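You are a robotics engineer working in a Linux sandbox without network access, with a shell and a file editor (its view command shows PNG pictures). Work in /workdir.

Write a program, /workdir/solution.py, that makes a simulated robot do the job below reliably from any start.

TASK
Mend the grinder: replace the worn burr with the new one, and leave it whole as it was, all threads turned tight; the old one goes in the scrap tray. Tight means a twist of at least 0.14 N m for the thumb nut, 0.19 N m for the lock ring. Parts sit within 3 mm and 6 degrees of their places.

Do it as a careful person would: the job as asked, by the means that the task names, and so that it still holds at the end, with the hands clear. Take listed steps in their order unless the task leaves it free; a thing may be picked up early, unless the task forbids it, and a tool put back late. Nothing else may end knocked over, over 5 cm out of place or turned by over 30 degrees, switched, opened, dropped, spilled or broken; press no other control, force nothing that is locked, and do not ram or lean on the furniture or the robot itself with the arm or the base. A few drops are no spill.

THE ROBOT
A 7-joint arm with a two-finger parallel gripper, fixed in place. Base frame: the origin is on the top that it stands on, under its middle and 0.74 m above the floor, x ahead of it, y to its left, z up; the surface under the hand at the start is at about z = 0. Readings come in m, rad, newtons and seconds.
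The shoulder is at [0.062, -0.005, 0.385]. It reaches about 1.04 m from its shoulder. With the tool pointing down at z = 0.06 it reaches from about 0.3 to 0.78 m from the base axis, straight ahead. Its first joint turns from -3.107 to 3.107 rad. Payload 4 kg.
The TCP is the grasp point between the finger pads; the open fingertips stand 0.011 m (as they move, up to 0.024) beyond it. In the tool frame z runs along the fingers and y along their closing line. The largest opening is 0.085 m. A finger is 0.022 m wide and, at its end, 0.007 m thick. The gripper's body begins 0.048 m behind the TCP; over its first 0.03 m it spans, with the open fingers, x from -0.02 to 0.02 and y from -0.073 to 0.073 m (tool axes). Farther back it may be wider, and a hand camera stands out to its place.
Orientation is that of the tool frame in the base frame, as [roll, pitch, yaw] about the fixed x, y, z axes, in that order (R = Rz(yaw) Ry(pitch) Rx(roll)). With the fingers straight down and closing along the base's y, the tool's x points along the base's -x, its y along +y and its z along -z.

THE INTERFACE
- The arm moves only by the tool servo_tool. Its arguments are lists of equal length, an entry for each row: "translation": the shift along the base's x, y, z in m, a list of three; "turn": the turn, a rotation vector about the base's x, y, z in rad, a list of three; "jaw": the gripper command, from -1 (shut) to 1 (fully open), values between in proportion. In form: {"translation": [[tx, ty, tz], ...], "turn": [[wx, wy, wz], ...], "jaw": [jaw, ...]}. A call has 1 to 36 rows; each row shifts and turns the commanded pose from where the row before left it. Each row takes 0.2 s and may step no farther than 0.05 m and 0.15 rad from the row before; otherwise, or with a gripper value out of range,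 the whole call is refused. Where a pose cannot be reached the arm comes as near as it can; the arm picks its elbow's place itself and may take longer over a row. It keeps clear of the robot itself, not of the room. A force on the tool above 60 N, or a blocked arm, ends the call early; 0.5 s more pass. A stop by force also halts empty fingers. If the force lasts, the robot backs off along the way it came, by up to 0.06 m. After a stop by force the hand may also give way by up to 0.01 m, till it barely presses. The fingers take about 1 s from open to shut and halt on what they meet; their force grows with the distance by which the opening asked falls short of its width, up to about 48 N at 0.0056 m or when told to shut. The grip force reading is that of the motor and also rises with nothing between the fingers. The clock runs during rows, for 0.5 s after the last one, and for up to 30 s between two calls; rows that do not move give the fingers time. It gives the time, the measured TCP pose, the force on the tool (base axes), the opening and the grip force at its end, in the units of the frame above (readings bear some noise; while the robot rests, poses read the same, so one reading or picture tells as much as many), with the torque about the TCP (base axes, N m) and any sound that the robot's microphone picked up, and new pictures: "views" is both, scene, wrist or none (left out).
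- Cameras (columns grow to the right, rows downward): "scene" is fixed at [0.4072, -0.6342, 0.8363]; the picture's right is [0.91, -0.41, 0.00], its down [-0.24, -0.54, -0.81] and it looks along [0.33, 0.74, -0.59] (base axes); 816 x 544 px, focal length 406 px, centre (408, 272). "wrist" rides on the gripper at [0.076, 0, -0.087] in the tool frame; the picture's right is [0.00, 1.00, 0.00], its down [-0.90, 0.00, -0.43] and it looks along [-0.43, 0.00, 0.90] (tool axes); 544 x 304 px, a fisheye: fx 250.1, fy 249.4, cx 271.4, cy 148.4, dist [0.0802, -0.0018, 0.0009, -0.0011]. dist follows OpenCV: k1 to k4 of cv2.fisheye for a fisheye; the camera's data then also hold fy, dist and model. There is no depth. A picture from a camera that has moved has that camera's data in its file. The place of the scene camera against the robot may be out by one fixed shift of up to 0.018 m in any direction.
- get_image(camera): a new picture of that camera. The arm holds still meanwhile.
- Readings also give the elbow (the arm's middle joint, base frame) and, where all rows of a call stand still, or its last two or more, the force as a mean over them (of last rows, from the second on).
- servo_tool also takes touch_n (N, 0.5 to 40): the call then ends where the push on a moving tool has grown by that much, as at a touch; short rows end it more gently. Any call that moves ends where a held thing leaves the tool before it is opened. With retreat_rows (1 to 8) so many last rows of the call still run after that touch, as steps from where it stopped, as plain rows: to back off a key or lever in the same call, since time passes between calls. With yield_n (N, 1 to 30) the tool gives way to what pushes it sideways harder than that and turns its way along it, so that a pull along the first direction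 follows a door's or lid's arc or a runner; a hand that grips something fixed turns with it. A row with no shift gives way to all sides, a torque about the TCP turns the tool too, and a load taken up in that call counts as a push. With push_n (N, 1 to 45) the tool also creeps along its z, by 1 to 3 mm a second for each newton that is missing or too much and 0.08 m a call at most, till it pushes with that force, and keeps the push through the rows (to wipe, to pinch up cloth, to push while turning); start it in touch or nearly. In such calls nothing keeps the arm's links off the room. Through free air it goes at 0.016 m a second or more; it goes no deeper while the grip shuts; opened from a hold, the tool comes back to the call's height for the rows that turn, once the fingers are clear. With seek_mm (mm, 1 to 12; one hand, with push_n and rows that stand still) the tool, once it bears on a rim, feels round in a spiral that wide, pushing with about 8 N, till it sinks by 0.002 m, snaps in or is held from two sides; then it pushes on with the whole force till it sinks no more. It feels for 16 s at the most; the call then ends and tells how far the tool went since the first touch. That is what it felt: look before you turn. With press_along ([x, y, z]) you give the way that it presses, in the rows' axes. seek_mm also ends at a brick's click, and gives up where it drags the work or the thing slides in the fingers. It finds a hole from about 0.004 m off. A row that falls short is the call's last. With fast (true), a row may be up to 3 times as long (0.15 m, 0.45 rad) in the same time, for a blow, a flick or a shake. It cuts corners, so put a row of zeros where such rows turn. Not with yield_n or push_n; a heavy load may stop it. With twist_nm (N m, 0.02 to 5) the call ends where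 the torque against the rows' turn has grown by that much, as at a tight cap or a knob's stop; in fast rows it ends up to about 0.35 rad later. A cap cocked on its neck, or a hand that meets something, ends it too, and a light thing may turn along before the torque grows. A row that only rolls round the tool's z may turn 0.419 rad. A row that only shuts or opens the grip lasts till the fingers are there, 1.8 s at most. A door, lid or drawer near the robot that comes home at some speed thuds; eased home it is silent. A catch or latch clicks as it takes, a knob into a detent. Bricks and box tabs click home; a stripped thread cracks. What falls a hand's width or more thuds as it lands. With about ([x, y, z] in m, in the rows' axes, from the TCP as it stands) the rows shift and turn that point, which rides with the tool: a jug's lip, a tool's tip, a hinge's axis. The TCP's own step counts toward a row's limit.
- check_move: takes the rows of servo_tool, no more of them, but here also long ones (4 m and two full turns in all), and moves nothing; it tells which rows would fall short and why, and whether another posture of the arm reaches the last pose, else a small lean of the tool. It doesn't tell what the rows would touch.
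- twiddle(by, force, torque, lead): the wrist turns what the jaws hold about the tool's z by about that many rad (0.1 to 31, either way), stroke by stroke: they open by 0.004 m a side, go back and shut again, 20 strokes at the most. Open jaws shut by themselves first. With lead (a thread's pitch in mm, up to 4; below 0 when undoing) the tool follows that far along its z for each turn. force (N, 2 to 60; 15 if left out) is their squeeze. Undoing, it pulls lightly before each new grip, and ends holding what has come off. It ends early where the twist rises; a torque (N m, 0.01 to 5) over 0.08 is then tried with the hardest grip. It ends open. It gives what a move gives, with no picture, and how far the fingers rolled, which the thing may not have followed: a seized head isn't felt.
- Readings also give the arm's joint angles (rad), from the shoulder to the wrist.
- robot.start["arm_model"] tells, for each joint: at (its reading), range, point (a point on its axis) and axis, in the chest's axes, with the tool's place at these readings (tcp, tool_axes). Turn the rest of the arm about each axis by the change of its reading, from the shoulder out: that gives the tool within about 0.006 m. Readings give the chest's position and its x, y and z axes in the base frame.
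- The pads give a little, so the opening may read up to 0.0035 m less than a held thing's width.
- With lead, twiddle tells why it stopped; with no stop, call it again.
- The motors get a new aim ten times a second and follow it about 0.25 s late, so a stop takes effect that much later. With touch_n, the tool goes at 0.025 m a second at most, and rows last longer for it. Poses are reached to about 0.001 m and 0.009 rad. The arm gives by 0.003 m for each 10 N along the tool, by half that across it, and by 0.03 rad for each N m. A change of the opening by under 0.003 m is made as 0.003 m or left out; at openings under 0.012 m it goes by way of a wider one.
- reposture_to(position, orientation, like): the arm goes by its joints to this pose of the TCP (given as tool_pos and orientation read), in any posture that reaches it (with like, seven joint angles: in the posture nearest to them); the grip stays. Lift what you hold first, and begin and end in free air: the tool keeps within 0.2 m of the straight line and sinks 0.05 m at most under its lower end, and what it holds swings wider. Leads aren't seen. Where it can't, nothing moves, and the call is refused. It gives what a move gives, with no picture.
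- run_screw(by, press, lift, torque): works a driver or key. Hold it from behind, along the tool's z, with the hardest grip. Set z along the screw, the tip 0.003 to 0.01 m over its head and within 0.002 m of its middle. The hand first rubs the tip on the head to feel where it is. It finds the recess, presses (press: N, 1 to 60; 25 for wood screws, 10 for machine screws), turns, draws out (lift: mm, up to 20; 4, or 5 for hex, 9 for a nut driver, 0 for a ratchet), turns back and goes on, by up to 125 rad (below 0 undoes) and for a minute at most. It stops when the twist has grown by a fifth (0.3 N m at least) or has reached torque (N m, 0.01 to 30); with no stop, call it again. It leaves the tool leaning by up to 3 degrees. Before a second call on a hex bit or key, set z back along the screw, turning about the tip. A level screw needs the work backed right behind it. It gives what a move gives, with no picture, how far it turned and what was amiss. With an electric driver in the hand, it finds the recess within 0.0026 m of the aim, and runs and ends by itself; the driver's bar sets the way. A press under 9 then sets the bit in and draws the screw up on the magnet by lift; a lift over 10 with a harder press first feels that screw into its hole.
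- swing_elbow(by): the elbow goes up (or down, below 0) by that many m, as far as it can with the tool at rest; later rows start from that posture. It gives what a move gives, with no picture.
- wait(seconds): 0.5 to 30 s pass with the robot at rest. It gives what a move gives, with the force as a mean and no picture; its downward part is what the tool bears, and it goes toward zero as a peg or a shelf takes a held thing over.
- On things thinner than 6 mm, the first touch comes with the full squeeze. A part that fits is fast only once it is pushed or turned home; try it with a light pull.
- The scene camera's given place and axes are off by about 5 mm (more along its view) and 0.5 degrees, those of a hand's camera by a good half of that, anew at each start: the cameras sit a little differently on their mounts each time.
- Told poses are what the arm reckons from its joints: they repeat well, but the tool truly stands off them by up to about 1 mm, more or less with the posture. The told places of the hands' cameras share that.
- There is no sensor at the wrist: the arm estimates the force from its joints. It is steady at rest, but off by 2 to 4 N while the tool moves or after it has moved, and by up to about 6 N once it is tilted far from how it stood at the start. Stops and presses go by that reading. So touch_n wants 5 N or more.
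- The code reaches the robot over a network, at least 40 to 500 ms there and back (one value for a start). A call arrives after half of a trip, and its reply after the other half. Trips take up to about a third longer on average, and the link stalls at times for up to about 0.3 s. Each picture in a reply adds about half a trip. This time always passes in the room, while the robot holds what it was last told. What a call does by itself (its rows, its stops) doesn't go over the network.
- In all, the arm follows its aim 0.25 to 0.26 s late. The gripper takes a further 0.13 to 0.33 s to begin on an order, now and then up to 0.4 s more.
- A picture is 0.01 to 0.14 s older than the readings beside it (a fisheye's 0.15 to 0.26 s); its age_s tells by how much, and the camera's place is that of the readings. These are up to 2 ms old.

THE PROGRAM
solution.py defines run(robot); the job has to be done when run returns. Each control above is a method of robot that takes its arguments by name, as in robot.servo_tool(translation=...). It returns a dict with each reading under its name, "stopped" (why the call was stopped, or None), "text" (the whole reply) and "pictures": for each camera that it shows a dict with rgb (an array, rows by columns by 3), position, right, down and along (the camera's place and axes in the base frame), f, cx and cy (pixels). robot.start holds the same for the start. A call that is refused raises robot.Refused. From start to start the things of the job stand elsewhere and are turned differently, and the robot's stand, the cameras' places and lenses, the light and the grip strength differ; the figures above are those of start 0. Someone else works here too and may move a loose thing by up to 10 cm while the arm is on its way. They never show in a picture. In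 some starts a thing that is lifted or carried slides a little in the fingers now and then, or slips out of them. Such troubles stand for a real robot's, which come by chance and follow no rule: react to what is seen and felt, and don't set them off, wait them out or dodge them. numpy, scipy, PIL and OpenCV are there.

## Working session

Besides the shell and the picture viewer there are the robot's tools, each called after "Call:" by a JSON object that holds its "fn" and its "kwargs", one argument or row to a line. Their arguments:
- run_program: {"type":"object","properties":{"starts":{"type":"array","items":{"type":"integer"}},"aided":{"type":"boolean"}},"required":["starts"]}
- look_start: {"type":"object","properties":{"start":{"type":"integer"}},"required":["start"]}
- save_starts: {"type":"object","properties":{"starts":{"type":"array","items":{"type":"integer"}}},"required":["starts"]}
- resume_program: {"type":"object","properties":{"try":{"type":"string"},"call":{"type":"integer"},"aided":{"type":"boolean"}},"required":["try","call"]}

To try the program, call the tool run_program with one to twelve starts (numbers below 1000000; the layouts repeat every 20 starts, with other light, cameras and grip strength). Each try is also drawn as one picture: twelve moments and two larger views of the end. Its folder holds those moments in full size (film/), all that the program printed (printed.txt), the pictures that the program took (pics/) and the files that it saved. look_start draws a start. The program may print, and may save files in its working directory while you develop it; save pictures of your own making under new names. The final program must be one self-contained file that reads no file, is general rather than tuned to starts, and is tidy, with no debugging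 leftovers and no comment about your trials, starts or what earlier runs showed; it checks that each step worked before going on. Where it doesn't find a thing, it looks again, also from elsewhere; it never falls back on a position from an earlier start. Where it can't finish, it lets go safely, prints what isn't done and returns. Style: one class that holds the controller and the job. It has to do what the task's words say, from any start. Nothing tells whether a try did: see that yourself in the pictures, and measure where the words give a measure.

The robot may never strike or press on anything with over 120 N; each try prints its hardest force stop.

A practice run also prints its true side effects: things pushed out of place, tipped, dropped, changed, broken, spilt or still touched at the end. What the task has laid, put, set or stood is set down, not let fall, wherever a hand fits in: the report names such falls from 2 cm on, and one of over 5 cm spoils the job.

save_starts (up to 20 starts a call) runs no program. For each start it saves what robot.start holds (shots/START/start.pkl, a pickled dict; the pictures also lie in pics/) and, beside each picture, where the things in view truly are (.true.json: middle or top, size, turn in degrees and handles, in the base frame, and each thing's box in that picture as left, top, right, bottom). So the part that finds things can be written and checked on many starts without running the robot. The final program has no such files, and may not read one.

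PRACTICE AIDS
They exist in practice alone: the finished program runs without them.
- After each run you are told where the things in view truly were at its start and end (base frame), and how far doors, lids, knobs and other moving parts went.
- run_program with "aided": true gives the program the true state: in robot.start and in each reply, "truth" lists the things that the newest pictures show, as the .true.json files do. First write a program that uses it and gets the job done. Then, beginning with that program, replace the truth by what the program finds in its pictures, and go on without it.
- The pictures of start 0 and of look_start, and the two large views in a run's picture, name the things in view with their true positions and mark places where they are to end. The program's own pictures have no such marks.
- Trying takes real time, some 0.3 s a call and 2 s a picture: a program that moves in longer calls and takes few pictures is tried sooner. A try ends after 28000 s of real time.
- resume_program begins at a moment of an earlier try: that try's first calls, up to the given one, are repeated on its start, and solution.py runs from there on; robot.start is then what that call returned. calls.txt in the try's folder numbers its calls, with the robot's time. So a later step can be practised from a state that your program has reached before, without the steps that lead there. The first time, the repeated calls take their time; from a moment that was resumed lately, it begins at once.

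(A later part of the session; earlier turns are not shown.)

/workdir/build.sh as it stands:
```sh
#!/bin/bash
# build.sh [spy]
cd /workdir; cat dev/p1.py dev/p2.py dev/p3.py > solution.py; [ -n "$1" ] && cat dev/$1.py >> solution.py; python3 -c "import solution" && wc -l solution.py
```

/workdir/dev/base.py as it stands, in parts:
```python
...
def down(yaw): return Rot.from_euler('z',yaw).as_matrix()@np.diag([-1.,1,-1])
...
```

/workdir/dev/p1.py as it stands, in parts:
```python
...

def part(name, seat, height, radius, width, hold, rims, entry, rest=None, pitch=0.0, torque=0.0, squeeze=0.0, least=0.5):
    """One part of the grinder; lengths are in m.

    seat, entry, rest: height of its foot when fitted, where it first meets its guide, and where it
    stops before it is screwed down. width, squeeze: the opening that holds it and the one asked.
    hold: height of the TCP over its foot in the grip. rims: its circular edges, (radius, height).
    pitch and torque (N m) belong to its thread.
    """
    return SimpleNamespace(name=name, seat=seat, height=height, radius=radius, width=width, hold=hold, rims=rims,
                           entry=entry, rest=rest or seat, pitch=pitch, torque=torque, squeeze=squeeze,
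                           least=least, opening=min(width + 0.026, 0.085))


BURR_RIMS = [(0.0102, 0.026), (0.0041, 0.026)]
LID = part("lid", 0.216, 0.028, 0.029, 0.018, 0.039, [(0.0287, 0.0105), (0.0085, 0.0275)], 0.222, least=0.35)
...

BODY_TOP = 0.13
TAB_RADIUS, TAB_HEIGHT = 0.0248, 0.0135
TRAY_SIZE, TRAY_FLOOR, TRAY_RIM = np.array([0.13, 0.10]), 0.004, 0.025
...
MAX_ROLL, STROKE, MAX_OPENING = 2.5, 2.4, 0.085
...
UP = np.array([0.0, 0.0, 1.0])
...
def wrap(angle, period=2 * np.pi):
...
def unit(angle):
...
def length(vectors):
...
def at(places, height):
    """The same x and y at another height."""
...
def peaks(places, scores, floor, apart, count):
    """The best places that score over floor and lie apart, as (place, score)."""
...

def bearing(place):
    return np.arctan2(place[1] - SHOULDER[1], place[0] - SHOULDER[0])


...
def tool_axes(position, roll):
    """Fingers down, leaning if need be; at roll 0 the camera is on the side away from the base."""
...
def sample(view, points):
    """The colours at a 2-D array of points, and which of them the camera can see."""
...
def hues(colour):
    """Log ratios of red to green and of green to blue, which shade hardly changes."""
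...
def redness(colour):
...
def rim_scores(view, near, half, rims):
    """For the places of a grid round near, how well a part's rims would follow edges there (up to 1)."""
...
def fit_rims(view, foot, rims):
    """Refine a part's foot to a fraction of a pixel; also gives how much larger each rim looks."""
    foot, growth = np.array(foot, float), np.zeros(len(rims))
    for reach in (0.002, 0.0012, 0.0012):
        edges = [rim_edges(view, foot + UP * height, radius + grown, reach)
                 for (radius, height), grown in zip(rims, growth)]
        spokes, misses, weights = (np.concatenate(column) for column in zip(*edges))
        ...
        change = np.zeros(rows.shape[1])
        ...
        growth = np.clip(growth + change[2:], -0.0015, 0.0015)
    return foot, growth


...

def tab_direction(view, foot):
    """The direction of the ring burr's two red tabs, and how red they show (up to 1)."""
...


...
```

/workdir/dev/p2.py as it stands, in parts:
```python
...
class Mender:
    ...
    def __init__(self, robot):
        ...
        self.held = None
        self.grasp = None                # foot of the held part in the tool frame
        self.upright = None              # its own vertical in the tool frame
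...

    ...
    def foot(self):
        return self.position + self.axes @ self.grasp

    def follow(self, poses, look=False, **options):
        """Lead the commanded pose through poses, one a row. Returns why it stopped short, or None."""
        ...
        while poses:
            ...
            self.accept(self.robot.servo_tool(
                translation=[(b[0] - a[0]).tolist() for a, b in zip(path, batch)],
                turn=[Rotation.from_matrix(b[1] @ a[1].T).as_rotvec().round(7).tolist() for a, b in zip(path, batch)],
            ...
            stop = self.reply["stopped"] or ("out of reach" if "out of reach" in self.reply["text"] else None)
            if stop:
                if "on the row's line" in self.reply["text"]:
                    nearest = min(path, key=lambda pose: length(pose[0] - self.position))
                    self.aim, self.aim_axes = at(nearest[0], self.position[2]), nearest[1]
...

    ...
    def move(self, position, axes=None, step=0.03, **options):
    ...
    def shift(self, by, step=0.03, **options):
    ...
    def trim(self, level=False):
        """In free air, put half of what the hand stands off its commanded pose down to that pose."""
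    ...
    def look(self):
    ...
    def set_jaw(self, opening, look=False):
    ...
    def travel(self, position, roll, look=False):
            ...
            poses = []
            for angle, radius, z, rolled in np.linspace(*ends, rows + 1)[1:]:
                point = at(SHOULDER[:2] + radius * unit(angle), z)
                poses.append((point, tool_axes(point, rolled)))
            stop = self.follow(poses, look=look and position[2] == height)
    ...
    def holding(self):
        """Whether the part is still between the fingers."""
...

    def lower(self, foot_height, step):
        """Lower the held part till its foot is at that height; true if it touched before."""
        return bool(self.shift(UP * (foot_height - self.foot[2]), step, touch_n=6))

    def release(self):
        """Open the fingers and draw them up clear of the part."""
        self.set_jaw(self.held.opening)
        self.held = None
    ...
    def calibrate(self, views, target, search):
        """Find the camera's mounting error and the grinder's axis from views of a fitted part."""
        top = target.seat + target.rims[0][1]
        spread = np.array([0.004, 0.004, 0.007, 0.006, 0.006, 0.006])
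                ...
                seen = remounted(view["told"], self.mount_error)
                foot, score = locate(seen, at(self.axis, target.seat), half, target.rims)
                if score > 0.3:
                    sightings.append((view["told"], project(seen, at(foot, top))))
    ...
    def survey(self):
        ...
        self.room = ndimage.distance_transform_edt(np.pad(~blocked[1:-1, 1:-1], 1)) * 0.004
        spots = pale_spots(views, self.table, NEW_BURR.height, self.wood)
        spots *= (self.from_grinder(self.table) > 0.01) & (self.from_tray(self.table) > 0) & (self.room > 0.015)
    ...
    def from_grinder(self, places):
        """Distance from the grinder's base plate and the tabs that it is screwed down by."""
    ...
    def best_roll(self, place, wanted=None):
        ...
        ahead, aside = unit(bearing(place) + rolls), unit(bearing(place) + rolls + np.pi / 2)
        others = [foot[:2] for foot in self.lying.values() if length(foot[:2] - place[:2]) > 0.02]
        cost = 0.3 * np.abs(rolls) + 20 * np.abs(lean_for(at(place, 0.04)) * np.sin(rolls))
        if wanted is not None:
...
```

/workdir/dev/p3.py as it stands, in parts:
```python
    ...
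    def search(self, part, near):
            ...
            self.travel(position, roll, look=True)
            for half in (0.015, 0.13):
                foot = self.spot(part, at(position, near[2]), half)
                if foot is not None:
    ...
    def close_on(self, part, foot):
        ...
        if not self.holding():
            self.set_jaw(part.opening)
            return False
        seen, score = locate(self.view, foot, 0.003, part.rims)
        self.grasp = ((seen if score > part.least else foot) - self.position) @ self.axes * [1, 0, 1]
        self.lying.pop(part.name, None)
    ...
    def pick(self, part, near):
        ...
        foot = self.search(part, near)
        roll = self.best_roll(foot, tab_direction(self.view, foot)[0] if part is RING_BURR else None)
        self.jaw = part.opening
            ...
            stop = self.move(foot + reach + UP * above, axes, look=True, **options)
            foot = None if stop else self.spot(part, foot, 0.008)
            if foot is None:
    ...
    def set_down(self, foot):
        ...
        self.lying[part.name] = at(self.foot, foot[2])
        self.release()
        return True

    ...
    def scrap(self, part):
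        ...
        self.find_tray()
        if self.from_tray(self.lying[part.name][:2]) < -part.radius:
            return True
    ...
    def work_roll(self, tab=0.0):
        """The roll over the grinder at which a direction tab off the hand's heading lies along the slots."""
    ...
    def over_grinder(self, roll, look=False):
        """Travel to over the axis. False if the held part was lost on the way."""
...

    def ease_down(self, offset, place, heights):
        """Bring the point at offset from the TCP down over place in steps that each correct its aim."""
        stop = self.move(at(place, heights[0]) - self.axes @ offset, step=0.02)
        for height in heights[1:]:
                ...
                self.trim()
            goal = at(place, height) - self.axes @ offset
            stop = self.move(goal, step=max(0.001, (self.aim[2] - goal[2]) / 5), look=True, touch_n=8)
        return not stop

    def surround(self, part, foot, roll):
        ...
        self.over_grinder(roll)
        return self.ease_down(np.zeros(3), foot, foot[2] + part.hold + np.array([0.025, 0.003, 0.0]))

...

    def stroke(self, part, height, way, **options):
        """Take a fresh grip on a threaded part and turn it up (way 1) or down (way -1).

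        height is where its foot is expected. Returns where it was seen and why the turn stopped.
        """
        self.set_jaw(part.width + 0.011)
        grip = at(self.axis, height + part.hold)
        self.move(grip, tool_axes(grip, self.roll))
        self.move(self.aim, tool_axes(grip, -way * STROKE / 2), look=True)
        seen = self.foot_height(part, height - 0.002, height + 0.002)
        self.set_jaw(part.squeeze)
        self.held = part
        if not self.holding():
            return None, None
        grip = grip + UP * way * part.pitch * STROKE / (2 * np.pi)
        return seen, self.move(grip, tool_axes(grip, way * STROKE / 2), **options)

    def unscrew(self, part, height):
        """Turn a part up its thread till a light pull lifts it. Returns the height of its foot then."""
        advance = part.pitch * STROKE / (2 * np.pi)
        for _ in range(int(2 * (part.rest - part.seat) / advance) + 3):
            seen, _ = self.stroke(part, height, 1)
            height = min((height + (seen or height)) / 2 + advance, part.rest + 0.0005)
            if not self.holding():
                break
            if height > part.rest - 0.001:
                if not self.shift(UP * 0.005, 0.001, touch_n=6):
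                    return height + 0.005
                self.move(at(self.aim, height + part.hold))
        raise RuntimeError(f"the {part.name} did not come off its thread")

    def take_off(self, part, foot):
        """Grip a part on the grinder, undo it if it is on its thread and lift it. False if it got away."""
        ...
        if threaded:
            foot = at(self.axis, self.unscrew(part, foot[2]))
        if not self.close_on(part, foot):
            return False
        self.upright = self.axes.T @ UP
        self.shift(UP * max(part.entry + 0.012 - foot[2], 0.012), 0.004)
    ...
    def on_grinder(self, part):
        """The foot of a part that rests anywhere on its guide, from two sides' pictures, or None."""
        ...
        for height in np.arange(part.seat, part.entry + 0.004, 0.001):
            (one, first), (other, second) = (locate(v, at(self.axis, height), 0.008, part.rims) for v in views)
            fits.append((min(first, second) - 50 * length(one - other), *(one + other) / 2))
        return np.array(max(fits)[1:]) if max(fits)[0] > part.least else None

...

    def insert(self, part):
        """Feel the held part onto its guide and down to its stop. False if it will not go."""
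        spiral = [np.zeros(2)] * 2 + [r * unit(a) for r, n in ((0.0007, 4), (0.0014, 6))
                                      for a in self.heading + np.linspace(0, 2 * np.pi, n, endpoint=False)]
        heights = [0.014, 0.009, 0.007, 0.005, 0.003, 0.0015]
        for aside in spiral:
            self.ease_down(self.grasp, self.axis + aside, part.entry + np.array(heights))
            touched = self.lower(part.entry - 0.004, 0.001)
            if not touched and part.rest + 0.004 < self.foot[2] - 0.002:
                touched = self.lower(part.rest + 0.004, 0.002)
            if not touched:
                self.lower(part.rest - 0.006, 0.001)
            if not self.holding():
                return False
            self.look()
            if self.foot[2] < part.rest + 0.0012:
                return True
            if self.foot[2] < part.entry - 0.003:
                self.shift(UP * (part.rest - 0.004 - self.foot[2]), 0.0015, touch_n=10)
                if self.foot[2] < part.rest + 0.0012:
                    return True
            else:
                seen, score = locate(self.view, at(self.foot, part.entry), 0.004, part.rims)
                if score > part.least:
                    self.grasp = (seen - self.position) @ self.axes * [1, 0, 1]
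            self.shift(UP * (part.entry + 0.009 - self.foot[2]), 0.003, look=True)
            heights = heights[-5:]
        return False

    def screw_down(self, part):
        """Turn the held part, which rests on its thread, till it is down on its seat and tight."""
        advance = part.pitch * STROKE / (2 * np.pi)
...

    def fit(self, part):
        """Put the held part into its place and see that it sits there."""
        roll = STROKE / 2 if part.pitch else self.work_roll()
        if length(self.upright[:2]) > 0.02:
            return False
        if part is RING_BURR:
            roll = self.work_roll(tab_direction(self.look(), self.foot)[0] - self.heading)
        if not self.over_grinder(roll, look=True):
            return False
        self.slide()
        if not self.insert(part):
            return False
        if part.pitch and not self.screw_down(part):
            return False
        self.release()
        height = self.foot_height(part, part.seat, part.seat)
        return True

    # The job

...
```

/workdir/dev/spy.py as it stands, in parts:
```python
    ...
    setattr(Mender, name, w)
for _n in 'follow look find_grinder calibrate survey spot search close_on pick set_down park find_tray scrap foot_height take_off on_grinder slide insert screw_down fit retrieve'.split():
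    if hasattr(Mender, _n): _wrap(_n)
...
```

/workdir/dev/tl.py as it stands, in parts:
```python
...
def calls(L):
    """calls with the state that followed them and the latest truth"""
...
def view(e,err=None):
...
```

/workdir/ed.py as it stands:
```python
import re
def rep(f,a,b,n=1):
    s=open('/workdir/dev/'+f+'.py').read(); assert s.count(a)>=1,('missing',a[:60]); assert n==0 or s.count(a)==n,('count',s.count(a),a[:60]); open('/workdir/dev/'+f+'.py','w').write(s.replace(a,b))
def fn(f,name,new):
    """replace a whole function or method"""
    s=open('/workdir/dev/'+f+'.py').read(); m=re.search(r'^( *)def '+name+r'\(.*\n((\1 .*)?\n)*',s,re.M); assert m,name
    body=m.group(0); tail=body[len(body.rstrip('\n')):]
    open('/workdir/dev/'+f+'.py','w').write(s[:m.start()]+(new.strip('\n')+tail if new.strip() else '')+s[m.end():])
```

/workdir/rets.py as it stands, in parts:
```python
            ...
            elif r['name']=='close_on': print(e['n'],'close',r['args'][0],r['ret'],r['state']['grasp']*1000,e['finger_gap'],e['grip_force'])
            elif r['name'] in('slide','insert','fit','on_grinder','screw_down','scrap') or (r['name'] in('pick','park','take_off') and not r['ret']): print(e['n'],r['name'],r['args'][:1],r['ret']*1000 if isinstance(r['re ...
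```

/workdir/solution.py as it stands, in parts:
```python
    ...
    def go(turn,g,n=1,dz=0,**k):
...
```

```bash
cd /workdir && cat > e1.py <<'E'
from ed import *
s=open('dev/p1.py').read()
a=s.index('def part('); b=s.index('BODY_TOP = ')
s=s[:a]+'''def describe(name, seat, entry, width, hold, rims, clarity, rest=None, pitch=0.0, torque=0.0, squeeze=0.0, face=None):
    """One part of the grinder; lengths are in m.

    seat, entry, rest: height of its foot when fitted, where it first meets its guide, and where it
    stops before it is screwed down. width, squeeze: the opening that holds it and the one asked.
    hold: height of the TCP over its foot in the grip. rims: its circular edges, (radius, height).
    clarity: what they score in plain view. face: the hues of its top, where its rims do not tell
    it from another part. pitch and torque (N m) belong to its thread.
    """
    return SimpleNamespace(name=name, seat=seat, entry=entry, width=width, hold=hold, rims=rims, clarity=clarity,
                           rest=rest or seat, pitch=pitch, torque=torque, squeeze=squeeze, face=face,
                           top=rims[0][1], opening=min(width + 0.026, 0.085))


BURR = dict(seat=0.134, entry=0.178, width=0.0204, hold=0.042, rims=[(0.0102, 0.026), (0.0041, 0.026)])
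WORN_BURR = describe("worn burr", **BURR, clarity=0.85, face=(0.57, 0.75))
NEW_BURR = describe("new burr", **BURR, clarity=0.93, face=(0.02, 0.04))
FEEDER = describe("feeder", seat=0.160, entry=0.178, width=0.0204, hold=0.026,
                  rims=[(0.0097, 0.009), (0.0041, 0.009)], clarity=0.86, face=(0.02, 0.04))
NUT = describe("thumb nut", seat=0.169, entry=0.178, width=0.0215, hold=0.026, rest=0.176, pitch=0.00125, torque=0.14,
               rims=[(0.0105, 0.012), (0.0042, 0.012)], clarity=0.9, face=(0.14, 0.73))
RING_BURR = describe("ring burr", seat=0.132, entry=0.146, width=0.046, hold=0.039,
                     rims=[(0.0229, 0.028), (0.0165, 0.028)], clarity=0.9)
LOCK_RING = describe("lock ring", seat=0.135, entry=0.146, width=0.0588, hold=0.037, rest=0.139, pitch=0.002,
                     torque=0.19, squeeze=0.0555, rims=[(0.0285, 0.035), (0.0195, 0.035)], clarity=0.82)
HOPPER = describe("hopper", seat=0.162, entry=0.170, width=0.0568, hold=0.056, squeeze=0.053,
                  rims=[(0.029, 0.060), (0.0269, 0.060)], clarity=0.6)
LID = describe("lid", seat=0.216, entry=0.222, width=0.018, hold=0.039,
               rims=[(0.0287, 0.0105), (0.0085, 0.0275)], clarity=0.68)

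'''+s[b:]
open('dev/p1.py','w').write(s)
fn('p1','locate','''
def locate(view, near, half, part):
    """The foot of the part that fits best within half of near, at near's height, and how clear it is (about 1)."""
    places, scores = rim_scores(view, near, half, part.rims)
    place, score = peaks(places, scores, -np.inf, half, 1)[0]
    return fit_rims(view, at(place, near[2]), part.rims), score / part.clarity


def sighted_over(view, foot, part, place):
    """Move a located foot along the line of sight till it is nearest to the vertical through place."""
    sight = foot + UP * part.top - view["position"]
    return foot + sight * ((place[:2] - foot[:2]) @ sight[:2]) / (sight[:2] @ sight[:2])


def has_face(view, foot, part):
    """Whether the top of what stands at foot has the part's colour."""
    colour, _ = sample(view, foot + at(0.007 * unit(np.linspace(0, 2 * np.pi, 24))[None], part.top))
    return part.face is None or length(np.subtract(hues(np.median(colour[0], 0)), part.face)) < 0.35
''')
rep('p1','"""Refine a part\'s foot to a fraction of a pixel; also gives how much larger each rim looks."""','"""Refine a part\'s foot to a fraction of a pixel, allowing for rims that look a little larger or smaller."""')
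rep('p1','    return foot, growth\n','    return foot\n')
fn('p1','tab_direction','''
def tab_direction(view, near):
    """The direction of the red tab that the ring burr turns toward the camera."""
    foot, _ = locate(view, near, 0.002, RING_BURR)
    angles = np.radians(np.arange(0, 360, 0.5))
    radii = TAB_RADIUS + np.linspace(-0.0008, 0.0008, 5)
    colour, seen = sample(view, foot + at(unit(angles)[:, None] * radii[:, None], TAB_HEIGHT))
    near_side = unit(angles) @ (view["position"] - foot)[:2] > -0.015
    red = (redness(colour) * seen).mean(1) * near_side
    rough = angles[ndimage.gaussian_filter1d(red, 12, mode="wrap").argmax()]
    aside = wrap(angles - rough)
    return rough + np.average(aside, weights=red * (np.abs(aside) < 0.25) + 1e-9)
''')
rep('p2','translation=[(b[0] - a[0]).tolist() for a, b in zip(path, batch)],','translation=np.diff(np.round([pose[0] for pose in path], 4), axis=0).tolist(),')
rep('p2','top = target.seat + target.rims[0][1]','top = target.seat + target.top')
rep('p2','''half, target.rims)
                if score > 0.3:''','''half, target)
                if score > 0.45:''')
rep('p2','NEW_BURR.height','NEW_BURR.top'); rep('p2','BURR_RIMS','NEW_BURR.rims')
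rep('p2','''        others = [foot[:2] for foot in self.lying.values() if length(foot[:2] - place[:2]) > 0.02]
''','''        others = [foot[:2] for foot in [*self.lying.values(), *self.cluttered] if length(foot[:2] - place[:2]) > 0.02]
''')
fn('p3','spot','''
    def spot(self, part, near, half, least):
        """The foot of the part if the newest picture shows it, that clear at least, within half of near."""
        places, scores = rim_scores(self.view, near, half, part.rims)
        others = [foot for name, foot in self.lying.items() if name != part.name]
        for place, _ in peaks(places, scores, least * part.clarity, 0.01, 6):
            if self.from_grinder(place) > -0.03 and all(length(place - other[:2]) > 0.025 for other in others):
                foot = fit_rims(self.view, at(place, near[2]), part.rims)
                if half < 0.02 or has_face(self.view, foot, part):
                    return foot
        return None
''')
rep('p3','''            for half in (0.015, 0.13):
                foot = self.spot(part, at(position, near[2]), half)''','''            for half, least in ((0.012, 0.7), (0.13, 0.78)):
                foot = self.spot(part, at(position, near[2]), half, least)''')
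rep('p3','self.spot(part, foot, 0.008)','self.spot(part, foot, 0.008, 0.55)')
rep('p3','''0.003, part.rims)
        self.grasp = ((seen if score > part.least else foot)''','''0.003, part)
        self.grasp = ((seen if score > 0.6 else foot)''')
rep('p3','tab_direction(self.view, foot)[0]','tab_direction(self.view, foot)')
rep('p3','''            foot = None if stop else self.spot(''','''            if stop:
                self.cluttered.append(foot[:2] + 0.05 * axes[:2, 1])
            foot = None if stop else self.spot(''')
rep('p3','< -part.radius:','< -0.015:')
rep('p3','''    def ease_down(self, offset, place, heights):
        """Bring the point at offset from the TCP down over place in steps that each correct its aim."""
        stop = self.move(at(place, heights[0]) - self.axes @ offset, step=0.02)''','''    def ease_down(self, place, heights):
        """Bring the held part's foot, or else the TCP, down over place in steps that each correct its aim."""
        stop = self.move(at(place, heights[0]) - self.foot + self.position, step=0.02)''')
rep('p3','''            goal = at(place, height) - self.axes @ offset
            stop = self.move(goal, step=max(0.001, (self.aim[2] - goal[2]) / 5), look=True, touch_n=8)
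''','''            goal = at(place, height) - self.foot + self.position
            stop = self.move(goal, step=max(0.001, (self.aim[2] - goal[2]) / 5), look=True, touch_n=8)
            self.follow_slide()
''')
rep('p2','''        return self.position + self.axes @ self.grasp
''','''        """The foot of the held part; with an empty hand, the TCP."""
        return self.position + self.axes @ self.grasp if self.held else self.position
''')
rep('p3','self.ease_down(np.zeros(3), foot,','self.ease_down(foot,')
fn('p3','foot_height','''
    def foot_height(self, part, expected, tolerance, least=0.5):
        """The height of a part on the grinder's axis in the newest picture, or None if it is not about there."""
        seen, score = locate(self.view, at(self.axis, expected), tolerance, part)
        foot = sighted_over(self.view, seen, part, self.axis)
        return foot[2] if score > least and length(foot[:2] - self.axis) < 0.0025 else None
''')
fn('p3','stroke','''
    def stroke(self, part, height, way, **options):
        """Take a fresh grip on a threaded part and turn it up (way 1) or down (way -1).

        height is where its foot is expected. Returns where it was seen and why the turn stopped.
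        """
        self.set_jaw(part.width + 0.011)
        self.trim(level=True)
        grip = at(self.axis, height + part.hold)
        self.move(grip, tool_axes(grip, self.roll))
        self.move(grip, tool_axes(grip, -way * STROKE / 2), look=True)
        seen = self.foot_height(part, height, 0.004)
        self.set_jaw(part.squeeze if way < 0 else 0.0)
        self.held = part
        if not self.holding():
            return None, None
        return seen, self.move(grip, tool_axes(grip, way * STROKE / 2), **options)
''')
fn('p3','unscrew','''
    def unscrew(self, part, height):
        """Turn a part up its thread till a light pull lifts it. Returns the height of its foot then."""
        advance, offset = part.pitch * STROKE / (2 * np.pi), None
        for _ in range(int(2 * (part.rest - part.seat) / advance) + 6):
            seen, _ = self.stroke(part, height, 1)
            if seen is not None:
                offset = seen - height if offset is None else offset
                height = (height + seen - offset) / 2
            height = min(height + advance, part.rest + 0.0005)
            if self.holding() and height > part.rest - 0.0005 and not self.shift(UP * 0.005, 0.001, touch_n=6):
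                return self.position[2] - part.hold
        self.set_jaw(part.opening)
        raise RuntimeError(f"the {part.name} did not come off its thread")
''')
rep('p3','''            foot = at(self.axis, self.unscrew(part, foot[2]))
''','''            foot = at(self.axis, self.unscrew(part, foot[2]))
        if part is RING_BURR and foot[2] == part.seat:
            self.slots += np.clip(wrap(tab_direction(self.view, foot) - self.slots, np.pi), -0.15, 0.15)
''')
rep('p3','0.008, part.rims) for v in views)','0.008, part) for v in views)')
rep('p3','if max(fits)[0] > part.least else None','if max(fits)[0] > 0.35 else None')
fn('p3','slide','''
    def follow_slide(self):
        """If the newest picture shows that the held part has slid in the fingers, note where it is now."""
        if self.holding():
            seen, score = locate(self.view, self.foot, 0.008, self.held)
            if score > 0.6 and length(seen - self.foot) > 0.0012:
                foot = min(seen, sighted_over(self.view, seen, self.held, self.foot), key=lambda place: place[2])
                self.grasp = (foot - self.position) @ self.axes * [1, 0, 1]
''')
fn('p3','insert','''
    def insert(self, part):
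        """Feel the held part onto its guide and down to its stop. False if it will not go."""
        if part is RING_BURR:
            tries = [(0.0, turn) for turn in (0.0, 0.04, -0.04, 0.0, 0.08, -0.08)]
        else:
            tries = [(radius * unit(angle), 0.0) for radius, count in ((0.0, 2), (0.0007, 4), (0.0014, 6))
                     for angle in self.heading + np.linspace(0, 2 * np.pi, count, endpoint=False)]
        heights, axes = part.entry + np.array([0.016, 0.009, 0.007, 0.005, 0.003, 0.0015]), self.aim_axes
        for aside, turn in tries:
            self.move(self.aim, rolled(axes, turn))
            self.ease_down(self.axis + aside, heights)
            touched = self.holding() and self.lower(part.entry - 0.004, 0.001)
            if self.holding() and not touched and self.foot[2] > part.rest + 0.006:
                touched = self.lower(part.rest + 0.004, 0.002)
            if self.holding() and not touched:
                self.lower(part.rest - 0.006, 0.001)
            if self.holding() and part.rest + 0.0012 < self.foot[2] < part.entry - 0.003:
                self.lower(part.rest - 0.004, 0.0015, force=10)
            self.look()
            if not self.holding():
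                return False
            seen = self.foot_height(part, self.foot[2], 0.005, least=0.6) or self.foot[2]
            if min(seen, self.foot[2]) < part.rest + 0.0012 and seen < part.rest + 0.003:
                return True
            seen, score = locate(self.view, at(self.foot, part.entry), 0.004, part)
            if score > 0.6 and part.entry == SHAFT_TOP:
                self.grasp = (seen - self.position) @ self.axes * [1, 0, 1]
            self.shift(UP * (heights[0] - self.foot[2]), 0.003, look=True)
        return False
''')
rep('p1','''BURR = dict(seat=0.134, entry=0.178,''','''BODY_TOP, COLLAR_TOP, SHAFT_TOP = 0.130, 0.146, 0.178
BURR = dict(seat=0.134, entry=0.178,''')
rep('p1','entry=0.178','entry=SHAFT_TOP',0); rep('p1','entry=0.146','entry=COLLAR_TOP',0); rep('p1','BODY_TOP = 0.13\n','')
rep('p1','''def bearing(''','''def rolled(axes, angle):
    """Axes turned about the vertical."""
    return Rotation.from_rotvec(UP * angle).as_matrix() @ axes


def bearing(''')
rep('p2','''angle, radius, z, rolled in''','''angle, radius, z, wrist in'''); rep('p2','tool_axes(point, rolled)','tool_axes(point, wrist)')
rep('p2','def lower(self, foot_height, step):','def lower(self, foot_height, step, force=6):'); rep('p2','step, touch_n=6))','step, touch_n=force))')
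fn('p3','screw_down','''
    def tighten(self, part):
        """Nudge a part round till the twist that goes as the fingers open has twice been well over its torque."""
        proofs = 0
        self.set_jaw(part.width + 0.011)
        for _ in range(10):
            self.set_jaw(part.squeeze)
            self.move(self.aim, rolled(self.aim_axes, -0.05))
            twist = self.reply["moment"][2]
            self.set_jaw(part.width + 0.011)
            proofs += twist - self.reply["moment"][2] > 1.4 * part.torque
            if proofs == 2:
                return True
        return False

    def screw_down(self, part):
        """Turn the held part, which rests on its thread, till it is down on its seat and tight."""
        advance = part.pitch * STROKE / (2 * np.pi)
        middle = self.aim + self.aim_axes @ self.grasp
        turns = [rolled(self.aim_axes, -STROKE * share) for share in np.arange(1, 25) / 24]
        self.follow([(middle - UP * advance * (1 + k / 24) - turn @ self.grasp, turn) for k, turn in enumerate(turns)])
        height = part.rest - advance
        for _ in range(int((part.rest - part.seat) / advance) + 10):
            seen, stop = self.stroke(part, height, -1, twist_nm=1.7 * part.torque)
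            if not self.holding():
                return False
            height = (height + (seen or height)) / 2 - advance * (0.5 - self.roll / STROKE)
            if height < part.seat + (0.002 if stop else -0.0005) and self.tighten(part):
                return True
            height = max(height, part.seat - 0.0005)
        return False
''')
fn('p3','fit','''
    def fit(self, part):
        """Put the held part into its place and see that it sits there."""
        if length(self.upright[:2]) > 0.02:
            return False
        tab = tab_direction(self.look(), self.foot) - self.heading if part is RING_BURR else 0.0
        if not self.over_grinder(STROKE / 2 if part.pitch else self.work_roll(tab), look=True):
            return False
        self.follow_slide()
        if not self.insert(part):
            return False
        tight = not part.pitch or self.screw_down(part)
        self.release(part)
        height = self.foot_height(part, part.seat, 0.002, least=0.35)
        if tight and (height is None or height > part.seat + 0.0025):
            foot = self.on_grinder(part)
            return foot is not None and foot[2] < part.seat + 0.0025
        return tight
''')
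rep('p2','''    def release(self):''','''    def release(self, part):'''); rep('p2','self.set_jaw(self.held.opening)','self.set_jaw(part.opening)')
rep('p3','''        self.release()
''','''        self.release(part)
''')
rep('p2','self.grasp = None                #','self.grasp = np.zeros(3)         #')
rep('spy','slide insert','follow_slide tighten insert')
E
python e1.py && ./build.sh spy && sed -i "s/'slide','insert'/'tighten','insert'/" rets.py && cat > t2.py <<'E'
from dev.tl import *
for run in ('014_start0','014_start2','014_start7','014_start8','014_start13','014_start19'):
    C=calls(log(run)); out=[]; hop=[]
    for e in C:
        for r in e['rets']:
            s=r['state']
            if r['name']=='close_on' and r['args'][0]=='ring burr':
                f=C[e['n']-1] if e['tool_pos'][2]>.1 else C[e['n']+2]; v=view(f)
                out.append(np.degrees(wrap(tab_direction(v,v['tcp']+v['tool']@s['grasp'])-np.radians(f['T']['ring burr']['yaw']),np.pi)))
            if r['name']=='spot' and r['args'][0]=='hopper': hop.append(locate(view(e),r['ret'],.004,HOPPER)[1])
    print(run,np.array(out),np.array(hop))
E
python t2.py
```

```text
1051 solution.py
014_start0 [ 1.01 -0.14  0.59  0.42  0.6   0.52  0.24] []
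014_start2 [-0.15  0.  ] [1.24 1.08 1.03]
014_start7 [ 0.07  0.49  0.35 -0.72 -0.01 -1.15 -0.36 -0.1 ] []
014_start8 [ 0.29  0.72  0.25 -0.14 -1.38 -0.17  0.39] []
014_start13 [-0.42 -0.49] [1.22 0.96 0.95]
014_start19 [-0.08 -0.35] [1.28 1.25 1.17]
```

```bash
cd /workdir && python - <<'E'
from ed import *
rep('p3','if score > 0.6 and part.entry == SHAFT_TOP:','if score > 0.6 and part.entry == SHAFT_TOP and self.foot[2] > SHAFT_TOP - 0.004:')
E
./build.sh spy; python -m pyflakes solution.py
```

```text
1051 solution.py
python3.13: No module named pyflakes
```

Call:
{"fn": "run_program", "kwargs": {
  "starts": [21,23,24,25,26,29,30,31,32,34,35,36],
  "aided": true
}}

```text
start 21: the program ran to its end; ended at 1229 s after 637 calls; force stops 0; side effects: none; picture: runs/019_start21/film.png
truly, at the start (base frame, m): new burr middle [0.256, 0.14, 0.013], turned 137.0 degrees; lock ring middle [0.44, 0.17, 0.153], turned 0.0 degrees; bean hopper middle [0.44, 0.17, 0.192], turned 0.0 degrees; hopper lid middle [0.44, 0.17, 0.23], turned 0.0 degrees; scrap tray top [0.622, 0.147, 0.004], turned -35.0 degrees
truly, at the end (base frame, m): lock ring middle [0.44, 0.17, 0.153], turned 97.0 degrees; bean hopper middle [0.441, 0.17, 0.192], turned 1.0 degrees; hopper lid middle [0.441, 0.17, 0.23], turned -4.0 degrees; worn burr middle [0.62, 0.146, 0.017], turned 14.0 degrees; scrap tray top [0.622, 0.147, 0.004], turned -35.0 degrees; scrap tray middle [0.622, 0.147, 0.013], turned -35.0 degrees
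The grinder is whole with its new burr, and the worn one is in the scrap tray.

start 23: the program ran to its end; ended at 812 s after 420 calls; force stops 0; side effects: none; picture: runs/019_start23/film.png
truly, at the start (base frame, m): new burr middle [0.377, 0.083, 0.013], turned -110.0 degrees; lock ring middle [0.34, 0.22, 0.153], turned 0.0 degrees; bean hopper middle [0.34, 0.22, 0.192], turned 0.0 degrees; hopper lid middle [0.34, 0.22, 0.23], turned 0.0 degrees; scrap tray top [0.573, 0.205, 0.004], turned 32.0 degrees
truly, at the end (base frame, m): new burr middle [0.34, 0.22, 0.147], turned -150.0 degrees; bean feeder middle [0.34, 0.22, 0.164], turned -1.0 degrees; thumb nut middle [0.34, 0.22, 0.175], turned 48.0 degrees; ring burr middle [0.34, 0.22, 0.146], turned 1.0 degrees; lock ring middle [0.436, 0.428, 0.018], turned 54.0 degrees; bean hopper middle [0.535, 0.322, 0.03], turned 35.0 degrees; hopper lid middle [0.488, 0.08, 0.014], turned 16.0 degrees; worn burr middle [0.573, 0.204, 0.017], turned 22.0 degrees; scrap tray top [0.573, 0.205, 0.004], turned 32.0 degrees; scrap tray middle [0.573, 0.205, 0.013], turned 32.0 degrees
Stopped: the arm was stopped on its way (stopped in row 7: the held thing left the tool; the commanded pose is now the measured one). Not done: fit the lock ring, fit the hopper, fit the lid.
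The hand could not be cleared: the lock ring could not be set down.

start 24: the program ran to its end; ended at 988 s after 512 calls; force stops 0; side effects: none; picture: runs/019_start24/film.png
truly, at the start (base frame, m): new burr middle [0.404, 0.096, 0.013], turned -132.0 degrees; lock ring middle [0.502, -0.12, 0.153], turned -45.0 degrees; bean hopper middle [0.502, -0.12, 0.192], turned -45.0 degrees; hopper lid middle [0.502, -0.12, 0.23], turned -45.0 degrees; scrap tray top [0.726, -0.323, 0.004], turned -37.0 degrees
truly, at the end (base frame, m): lock ring middle [0.502, -0.12, 0.153], turned 20.0 degrees; bean hopper middle [0.502, -0.12, 0.192], turned -44.0 degrees; hopper lid middle [0.502, -0.12, 0.23], turned -43.0 degrees; worn burr middle [0.724, -0.32, 0.017], turned -25.0 degrees; scrap tray top [0.726, -0.323, 0.004], turned -37.0 degrees; scrap tray middle [0.726, -0.323, 0.013], turned -37.0 degrees
The grinder is whole with its new burr, and the worn one is in the scrap tray.

start 25: the program ran to its end; ended at 1107 s after 542 calls; force stops 0; side effects: none; picture: runs/019_start25/film.png
truly, at the start (base frame, m): new burr middle [0.1, -0.239, 0.013], turned 124.0 degrees; lock ring middle [0.17, -0.39, 0.153], turned -90.0 degrees; bean hopper middle [0.17, -0.39, 0.192], turned -90.0 degrees; hopper lid middle [0.17, -0.39, 0.23], turned -90.0 degrees; scrap tray top [0.337, -0.61, 0.004], turned -127.0 degrees
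truly, at the end (base frame, m): lock ring middle [0.17, -0.39, 0.153], turned 14.0 degrees; bean hopper middle [0.17, -0.39, 0.192], turned -91.0 degrees; hopper lid middle [0.17, -0.39, 0.23], turned -96.0 degrees; worn burr middle [0.338, -0.611, 0.017], turned -65.0 degrees; scrap tray top [0.337, -0.61, 0.004], turned -127.0 degrees; scrap tray middle [0.337, -0.61, 0.013], turned -127.0 degrees
The grinder is whole with its new burr, and the worn one is in the scrap tray.

start 26: the program ran to its end; ended at 1017 s after 546 calls; force stops 0; side effects: none; picture: runs/019_start26/film.png
truly, at the start (base frame, m): new burr middle [0.389, 0.167, 0.013], turned -77.0 degrees; lock ring middle [0.34, 0.27, 0.153], turned 0.0 degrees; bean hopper middle [0.34, 0.27, 0.192], turned 0.0 degrees; hopper lid middle [0.34, 0.27, 0.23], turned 0.0 degrees; scrap tray top [0.659, 0.369, 0.004], turned 25.0 degrees
truly, at the end (base frame, m): lock ring middle [0.34, 0.27, 0.153], turned 111.0 degrees; bean hopper middle [0.34, 0.27, 0.192], turned 1.0 degrees; hopper lid middle [0.34, 0.271, 0.23], turned 7.0 degrees; worn burr middle [0.66, 0.369, 0.017], turned 32.0 degrees; scrap tray top [0.659, 0.369, 0.004], turned 25.0 degrees
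The grinder is whole with its new burr, and the worn one is in the scrap tray.

start 29: the program ran to its end; ended at 1159 s after 555 calls; force stops 0; side effects: none; picture: runs/019_start29/film.png
truly, at the start (base frame, m): new burr middle [0.375, 0.206, 0.013], turned -175.0 degrees; lock ring middle [0.54, 0.17, 0.153], turned 0.0 degrees; bean hopper middle [0.54, 0.17, 0.192], turned 0.0 degrees; hopper lid middle [0.54, 0.17, 0.23], turned 0.0 degrees; scrap tray top [0.754, 0.169, 0.004], turned -24.0 degrees; leaflet middle [0.335, 0.495, 0.133], turned 15.0 degrees
truly, at the end (base frame, m): lock ring middle [0.54, 0.17, 0.153], turned 105.0 degrees; bean hopper middle [0.54, 0.17, 0.192], turned -3.0 degrees; hopper lid middle [0.54, 0.17, 0.23], turned -8.0 degrees; worn burr middle [0.752, 0.169, 0.017], turned -22.0 degrees; scrap tray top [0.754, 0.169, 0.004], turned -24.0 degrees; scrap tray middle [0.754, 0.169, 0.013], turned -24.0 degrees
The grinder is whole with its new burr, and the worn one is in the scrap tray.

start 30: the program ran to its end; ended at 1164 s after 515 calls; force stops 0; side effects: none; picture: runs/019_start30/film.png
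truly, at the start (base frame, m): new burr middle [0.014, 0.696, 0.013], turned 80.0 degrees; lock ring middle [0.22, 0.51, 0.153], turned -90.0 degrees; bean hopper middle [0.22, 0.51, 0.192], turned -90.0 degrees; hopper lid middle [0.22, 0.51, 0.23], turned -90.0 degrees; scrap tray top [0.343, 0.364, 0.004], turned -75.0 degrees
truly, at the end (base frame, m): lock ring middle [0.22, 0.51, 0.153], turned -23.0 degrees; bean hopper middle [0.221, 0.51, 0.192], turned -86.0 degrees; hopper lid middle [0.221, 0.51, 0.23], turned -86.0 degrees; worn burr middle [0.344, 0.366, 0.017], turned -127.0 degrees; scrap tray top [0.343, 0.364, 0.004], turned -75.0 degrees; scrap tray middle [0.343, 0.364, 0.013], turned -75.0 degrees
The grinder is whole with its new burr, and the worn one is in the scrap tray.

start 31: the program ran to its end; ended at 1095 s after 569 calls; force stops 0; side effects: none; picture: runs/019_start31/film.png
truly, at the start (base frame, m): new burr middle [0.262, 0.193, 0.013], turned -31.0 degrees; lock ring middle [0.39, 0.27, 0.153], turned 0.0 degrees; bean hopper middle [0.39, 0.27, 0.192], turned 0.0 degrees; hopper lid middle [0.39, 0.27, 0.23], turned 0.0 degrees; scrap tray top [0.547, 0.271, 0.004], turned -8.0 degrees; scrap tray middle [0.547, 0.271, 0.013], turned -8.0 degrees
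truly, at the end (base frame, m): lock ring middle [0.39, 0.27, 0.153], turned 106.0 degrees; bean hopper middle [0.39, 0.27, 0.192], turned 2.0 degrees; hopper lid middle [0.39, 0.27, 0.23], turned 3.0 degrees; worn burr middle [0.546, 0.27, 0.017], turned 41.0 degrees; scrap tray top [0.547, 0.271, 0.004], turned -8.0 degrees; scrap tray middle [0.547, 0.271, 0.013], turned -8.0 degrees; leaflet middle [0.12, 0.523, 0.133], turned -17.0 degrees
The grinder is whole with its new burr, and the worn one is in the scrap tray.

start 32: the program ran to its end; ended at 1315 s after 686 calls; force stops 0; side effects: none; picture: runs/019_start32/film.png
truly, at the start (base frame, m): new burr middle [0.366, 0.088, 0.013], turned -98.0 degrees; lock ring middle [0.49, 0.12, 0.153], turned 0.0 degrees; bean hopper middle [0.49, 0.12, 0.192], turned 0.0 degrees; hopper lid middle [0.49, 0.12, 0.23], turned 0.0 degrees; scrap tray top [0.712, 0.282, 0.004], turned -6.0 degrees
truly, at the end (base frame, m): lock ring middle [0.49, 0.12, 0.153], turned 104.0 degrees; bean hopper middle [0.49, 0.12, 0.192], turned -6.0 degrees; hopper lid middle [0.49, 0.12, 0.23], turned -6.0 degrees; worn burr middle [0.711, 0.284, 0.017], turned 81.0 degrees; scrap tray top [0.712, 0.282, 0.004], turned -6.0 degrees; scrap tray middle [0.712, 0.282, 0.013], turned -6.0 degrees
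The grinder is whole with its new burr, and the worn one is in the scrap tray.

start 34: the program ran to its end; ended at 722 s after 324 calls; force stops 0; side effects: none; picture: runs/019_start34/film.png
truly, at the start (base frame, m): new burr middle [0.678, 0.33, 0.013], turned -87.0 degrees; lock ring middle [0.445, 0.134, 0.153], turned -135.0 degrees; bean hopper middle [0.445, 0.134, 0.192], turned -135.0 degrees; hopper lid middle [0.445, 0.134, 0.23], turned -135.0 degrees; scrap tray top [0.365, -0.182, 0.004], turned -149.0 degrees
truly, at the end (base frame, m): new burr middle [0.446, 0.134, 0.147], turned -71.0 degrees; bean feeder middle [0.49, -0.111, 0.005], turned 166.0 degrees; thumb nut middle [0.617, -0.042, 0.006], turned 174.0 degrees; ring burr middle [0.657, 0.182, 0.014], turned -162.0 degrees; lock ring middle [0.578, 0.266, 0.018], turned -89.0 degrees; bean hopper middle [0.433, 0.316, 0.03], turned -139.0 degrees; hopper lid middle [0.329, 0.253, 0.014], turned -135.0 degrees; worn burr middle [0.365, -0.185, 0.017], turned 149.0 degrees; scrap tray top [0.365, -0.182, 0.004], turned -149.0 degrees; leaflet middle [0.917, 0.214, 0.133], turned -115.0 degrees
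Stopped: the new burr was not found standing on the table. Not done: fit the new burr, fit the feeder, fit the thumb nut, fit the ring burr, fit the lock ring, fit the hopper, fit the lid.

start 35: the program ran to its end; ended at 1246 s after 602 calls; force stops 0; side effects: none; picture: runs/019_start35/film.png
truly, at the start (base frame, m): new burr middle [0.346, 0.237, 0.013], turned -104.0 degrees; lock ring middle [0.49, 0.27, 0.153], turned 0.0 degrees; bean hopper middle [0.49, 0.27, 0.192], turned 0.0 degrees; hopper lid middle [0.49, 0.27, 0.23], turned 0.0 degrees; scrap tray top [0.675, 0.425, 0.004], turned 34.0 degrees
truly, at the end (base frame, m): lock ring middle [0.49, 0.27, 0.153], turned 67.0 degrees; bean hopper middle [0.49, 0.27, 0.192], turned 2.0 degrees; hopper lid middle [0.49, 0.27, 0.23], turned 3.0 degrees; worn burr middle [0.673, 0.425, 0.017], turned 35.0 degrees; scrap tray top [0.675, 0.425, 0.004], turned 34.0 degrees; scrap tray middle [0.675, 0.425, 0.013], turned 34.0 degrees
The grinder is whole with its new burr, and the worn one is in the scrap tray.

start 36: the program ran to its end; ended at 1489 s after 769 calls; force stops 0; side effects: none; picture: runs/019_start36/film.png
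truly, at the start (base frame, m): new burr middle [0.32, 0.13, 0.013], turned -76.0 degrees; lock ring middle [0.49, 0.27, 0.153], turned 0.0 degrees; bean hopper middle [0.49, 0.27, 0.192], turned 0.0 degrees; hopper lid middle [0.49, 0.27, 0.23], turned 0.0 degrees; scrap tray top [0.75, 0.321, 0.004], turned 31.0 degrees
truly, at the end (base frame, m): lock ring middle [0.49, 0.27, 0.153], turned 97.0 degrees; bean hopper middle [0.491, 0.27, 0.192], turned 0.0 degrees; hopper lid middle [0.491, 0.27, 0.23], turned 2.0 degrees; worn burr middle [0.748, 0.32, 0.017], turned 25.0 degrees; scrap tray top [0.75, 0.321, 0.004], turned 31.0 degrees; scrap tray middle [0.75, 0.321, 0.013], turned 31.0 degrees
The grinder is whole with its new burr, and the worn one is in the scrap tray.
```

```bash
cd /workdir; R=$(ls runs | grep ^019); python troubles.py $R | cut -c1-150; python rets.py $R | grep -e == -e False -e on_grinder | cut -c1-100 | tr '\n' ';' | sed 's/;==/\n/g'
```

```text
== 019_start21 638 1228
602 SLIDE hopper fit>over_grinder>travel>rise [ 0. -0.  2.] tilt 0 0 0.0569
== 019_start23 421 812
242 SLIDE new burr fit>over_grinder>travel>rise [-0.  1.  3.] tilt 0 1 0.0205
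412 SLIP lock ring fit>over_grinder>travel>rise [365. 464. 245.] -> (array([436., 428.,  18.]), 0)
414 SLIDE lock ring _run_code>withdraw>park>travel [  77. -469.    0.] tilt 0 0 0.056
416 SLIDE lock ring withdraw>park>set_down>shift [  -1.   -0. -273.] tilt 0 0 0.056
417 SLIDE lock ring park>set_down>lower>shift [  1.   0. -31.] tilt 0 0 0.056
420 SLIDE lock ring _run_module_as_main>_run_code>withdraw>rise [  0.   0. 306.] tilt 0 0 0.056
== 019_start24 513 988
== 019_start25 543 1106
35 SLIDE hopper remove>deliver>park>travel [-0. -0.  4.] tilt 0 1 0.0568
289 SLIDE feeder fit>insert>lower>shift [-0.  0. -3.] tilt 0 0 0.0204
529 SLIDE lid deliver>fit>over_grinder>travel [-1. -0.  3.] tilt 0 0 0.0176
== 019_start26 547 1016
287 SLIP thumb nut deliver>retrieve>pick>shift [167. 430.  56.] -> (array([167., 430.,   6.]), 0)
512 SLIDE hopper deliver>fit>over_grinder>travel [-1. -0.  5.] tilt 0 1 0.0568
535 SLIDE lid deliver>fit>insert>ease_down [ 0. -0.  3.] tilt 0 0 0.0175
== 019_start29 556 1159
24 SLIDE lid park>set_down>lower>shift [-0. -0.  5.] tilt 0 0 0.0173
214 SLIP feeder remove>deliver>park>travel [288. 274. 330.] -> (array([444., 339.,   5.]), 0)
241 SLIP worn burr _run_code>remove>take_off>shift [541. 171. 194.] -> (array([540., 170., 147.]), 0)
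252 SLIP worn burr deliver>retrieve>take_off>shift [541. 170. 232.] -> (array([540., 170., 147.]), 0)
275 MOVED new burr deliver>retrieve>pick [-18. -48.] to [357. 158.] tilt 0
== 019_start30 516 1163
== 019_start31 570 1095
261 MOVED bean feeder deliver>retrieve>pick [  4. -59.] to [586. -17.] tilt 0
== 019_start32 687 1314
97 SLIP ring burr deliver>park>set_down>shift [673. 140. 156.] -> (array([689., 141.,  14.]), 0)
249 SLIP worn burr scrap>find_tray>travel>rise [489. 120. 309.] -> (array([490., 120., 147.]), 0)
301 SLIDE feeder deliver>fit>insert>ease_down [ 0. -0. -3.] tilt 0 0 0.0204
544 SLIDE ring burr fit>over_grinder>travel>rise [-0.  0.  6.] tilt 0 1 0.046
== 019_start34 325 721
35 SLIDE hopper remove>deliver>park>travel [-0.  0.  3.] tilt 0 0 0.0569
228 SLIP worn burr _run_code>remove>take_off>shift [446. 135. 200.] -> (array([445., 135., 147.]), 0)
== 019_start35 603 1245
== 019_start36 770 1488
501 SLIP lock ring fit>over_grinder>travel>rise [306. 306. 171.] -> (array([322., 292.,  18.]), 0)
604 SLIDE hopper deliver>fit>insert>ease_down [-0.  0. -3.] tilt 0 0 0.0568
605 SLIDE hopper deliver>fit>insert>ease_down [-0. -0. -3.] tilt 0 0 0.0568
606 SLIDE hopper fit>insert>lower>shift [ 0. -1. -3.] tilt 0 0 0.0568
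734 SLIDE hopper deliver>fit>over_grinder>travel [ 0. -1.  3.] tilt 0 0 0.0568
== 019_start21;241 fit ['new burr'] False;397 tighten ['thumb nut'] False;443 tighten ['thumb nut'] False;479 tighten ['thumb nut'] False
 019_start23
 019_start24
 019_start25;242 fit ['new burr'] False
 019_start26;287 pick ['thumb nut'] False;402 tighten ['thumb nut'] False
 019_start29;215 park ['feeder'] False;241 take_off ['worn burr'] False;245 on_grinder ['worn burr'] [540.  170.1 135. ];252 take_off ['worn burr'] False;256 on_grinder ['worn burr'] [539.9 169.9 134. ];275 pick ['new burr'] False
 019_start30
 019_start31;261 pick ['feeder'] False;402 tighten ['thumb nut'] False
 019_start32;97 park ['ring burr'] False;107 pick ['ring burr'] False;249 scrap ['worn burr'] False;253 on_grinder ['worn burr'] [488.7 119.6 134. ];629 tighten ['lock ring'] False
 019_start34;228 take_off ['worn burr'] False;232 on_grinder ['worn burr'] [445.4 135.5 135. ];273 on_grinder ['new burr'] None;273 fit ['new burr'] False;277 on_grinder ['new burr'] None
 019_start35;388 tighten ['thumb nut'] False;434 tighten ['thumb nut'] False;542 tighten ['lock ring'] False
 019_start36;405 tighten ['thumb nut'] False;441 tighten ['thumb nut'] False;501 fit ['lock ring'] False;565 tighten ['lock ring'] False;718 insert ['hopper'] False;718 fit ['hopper'] False;
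```

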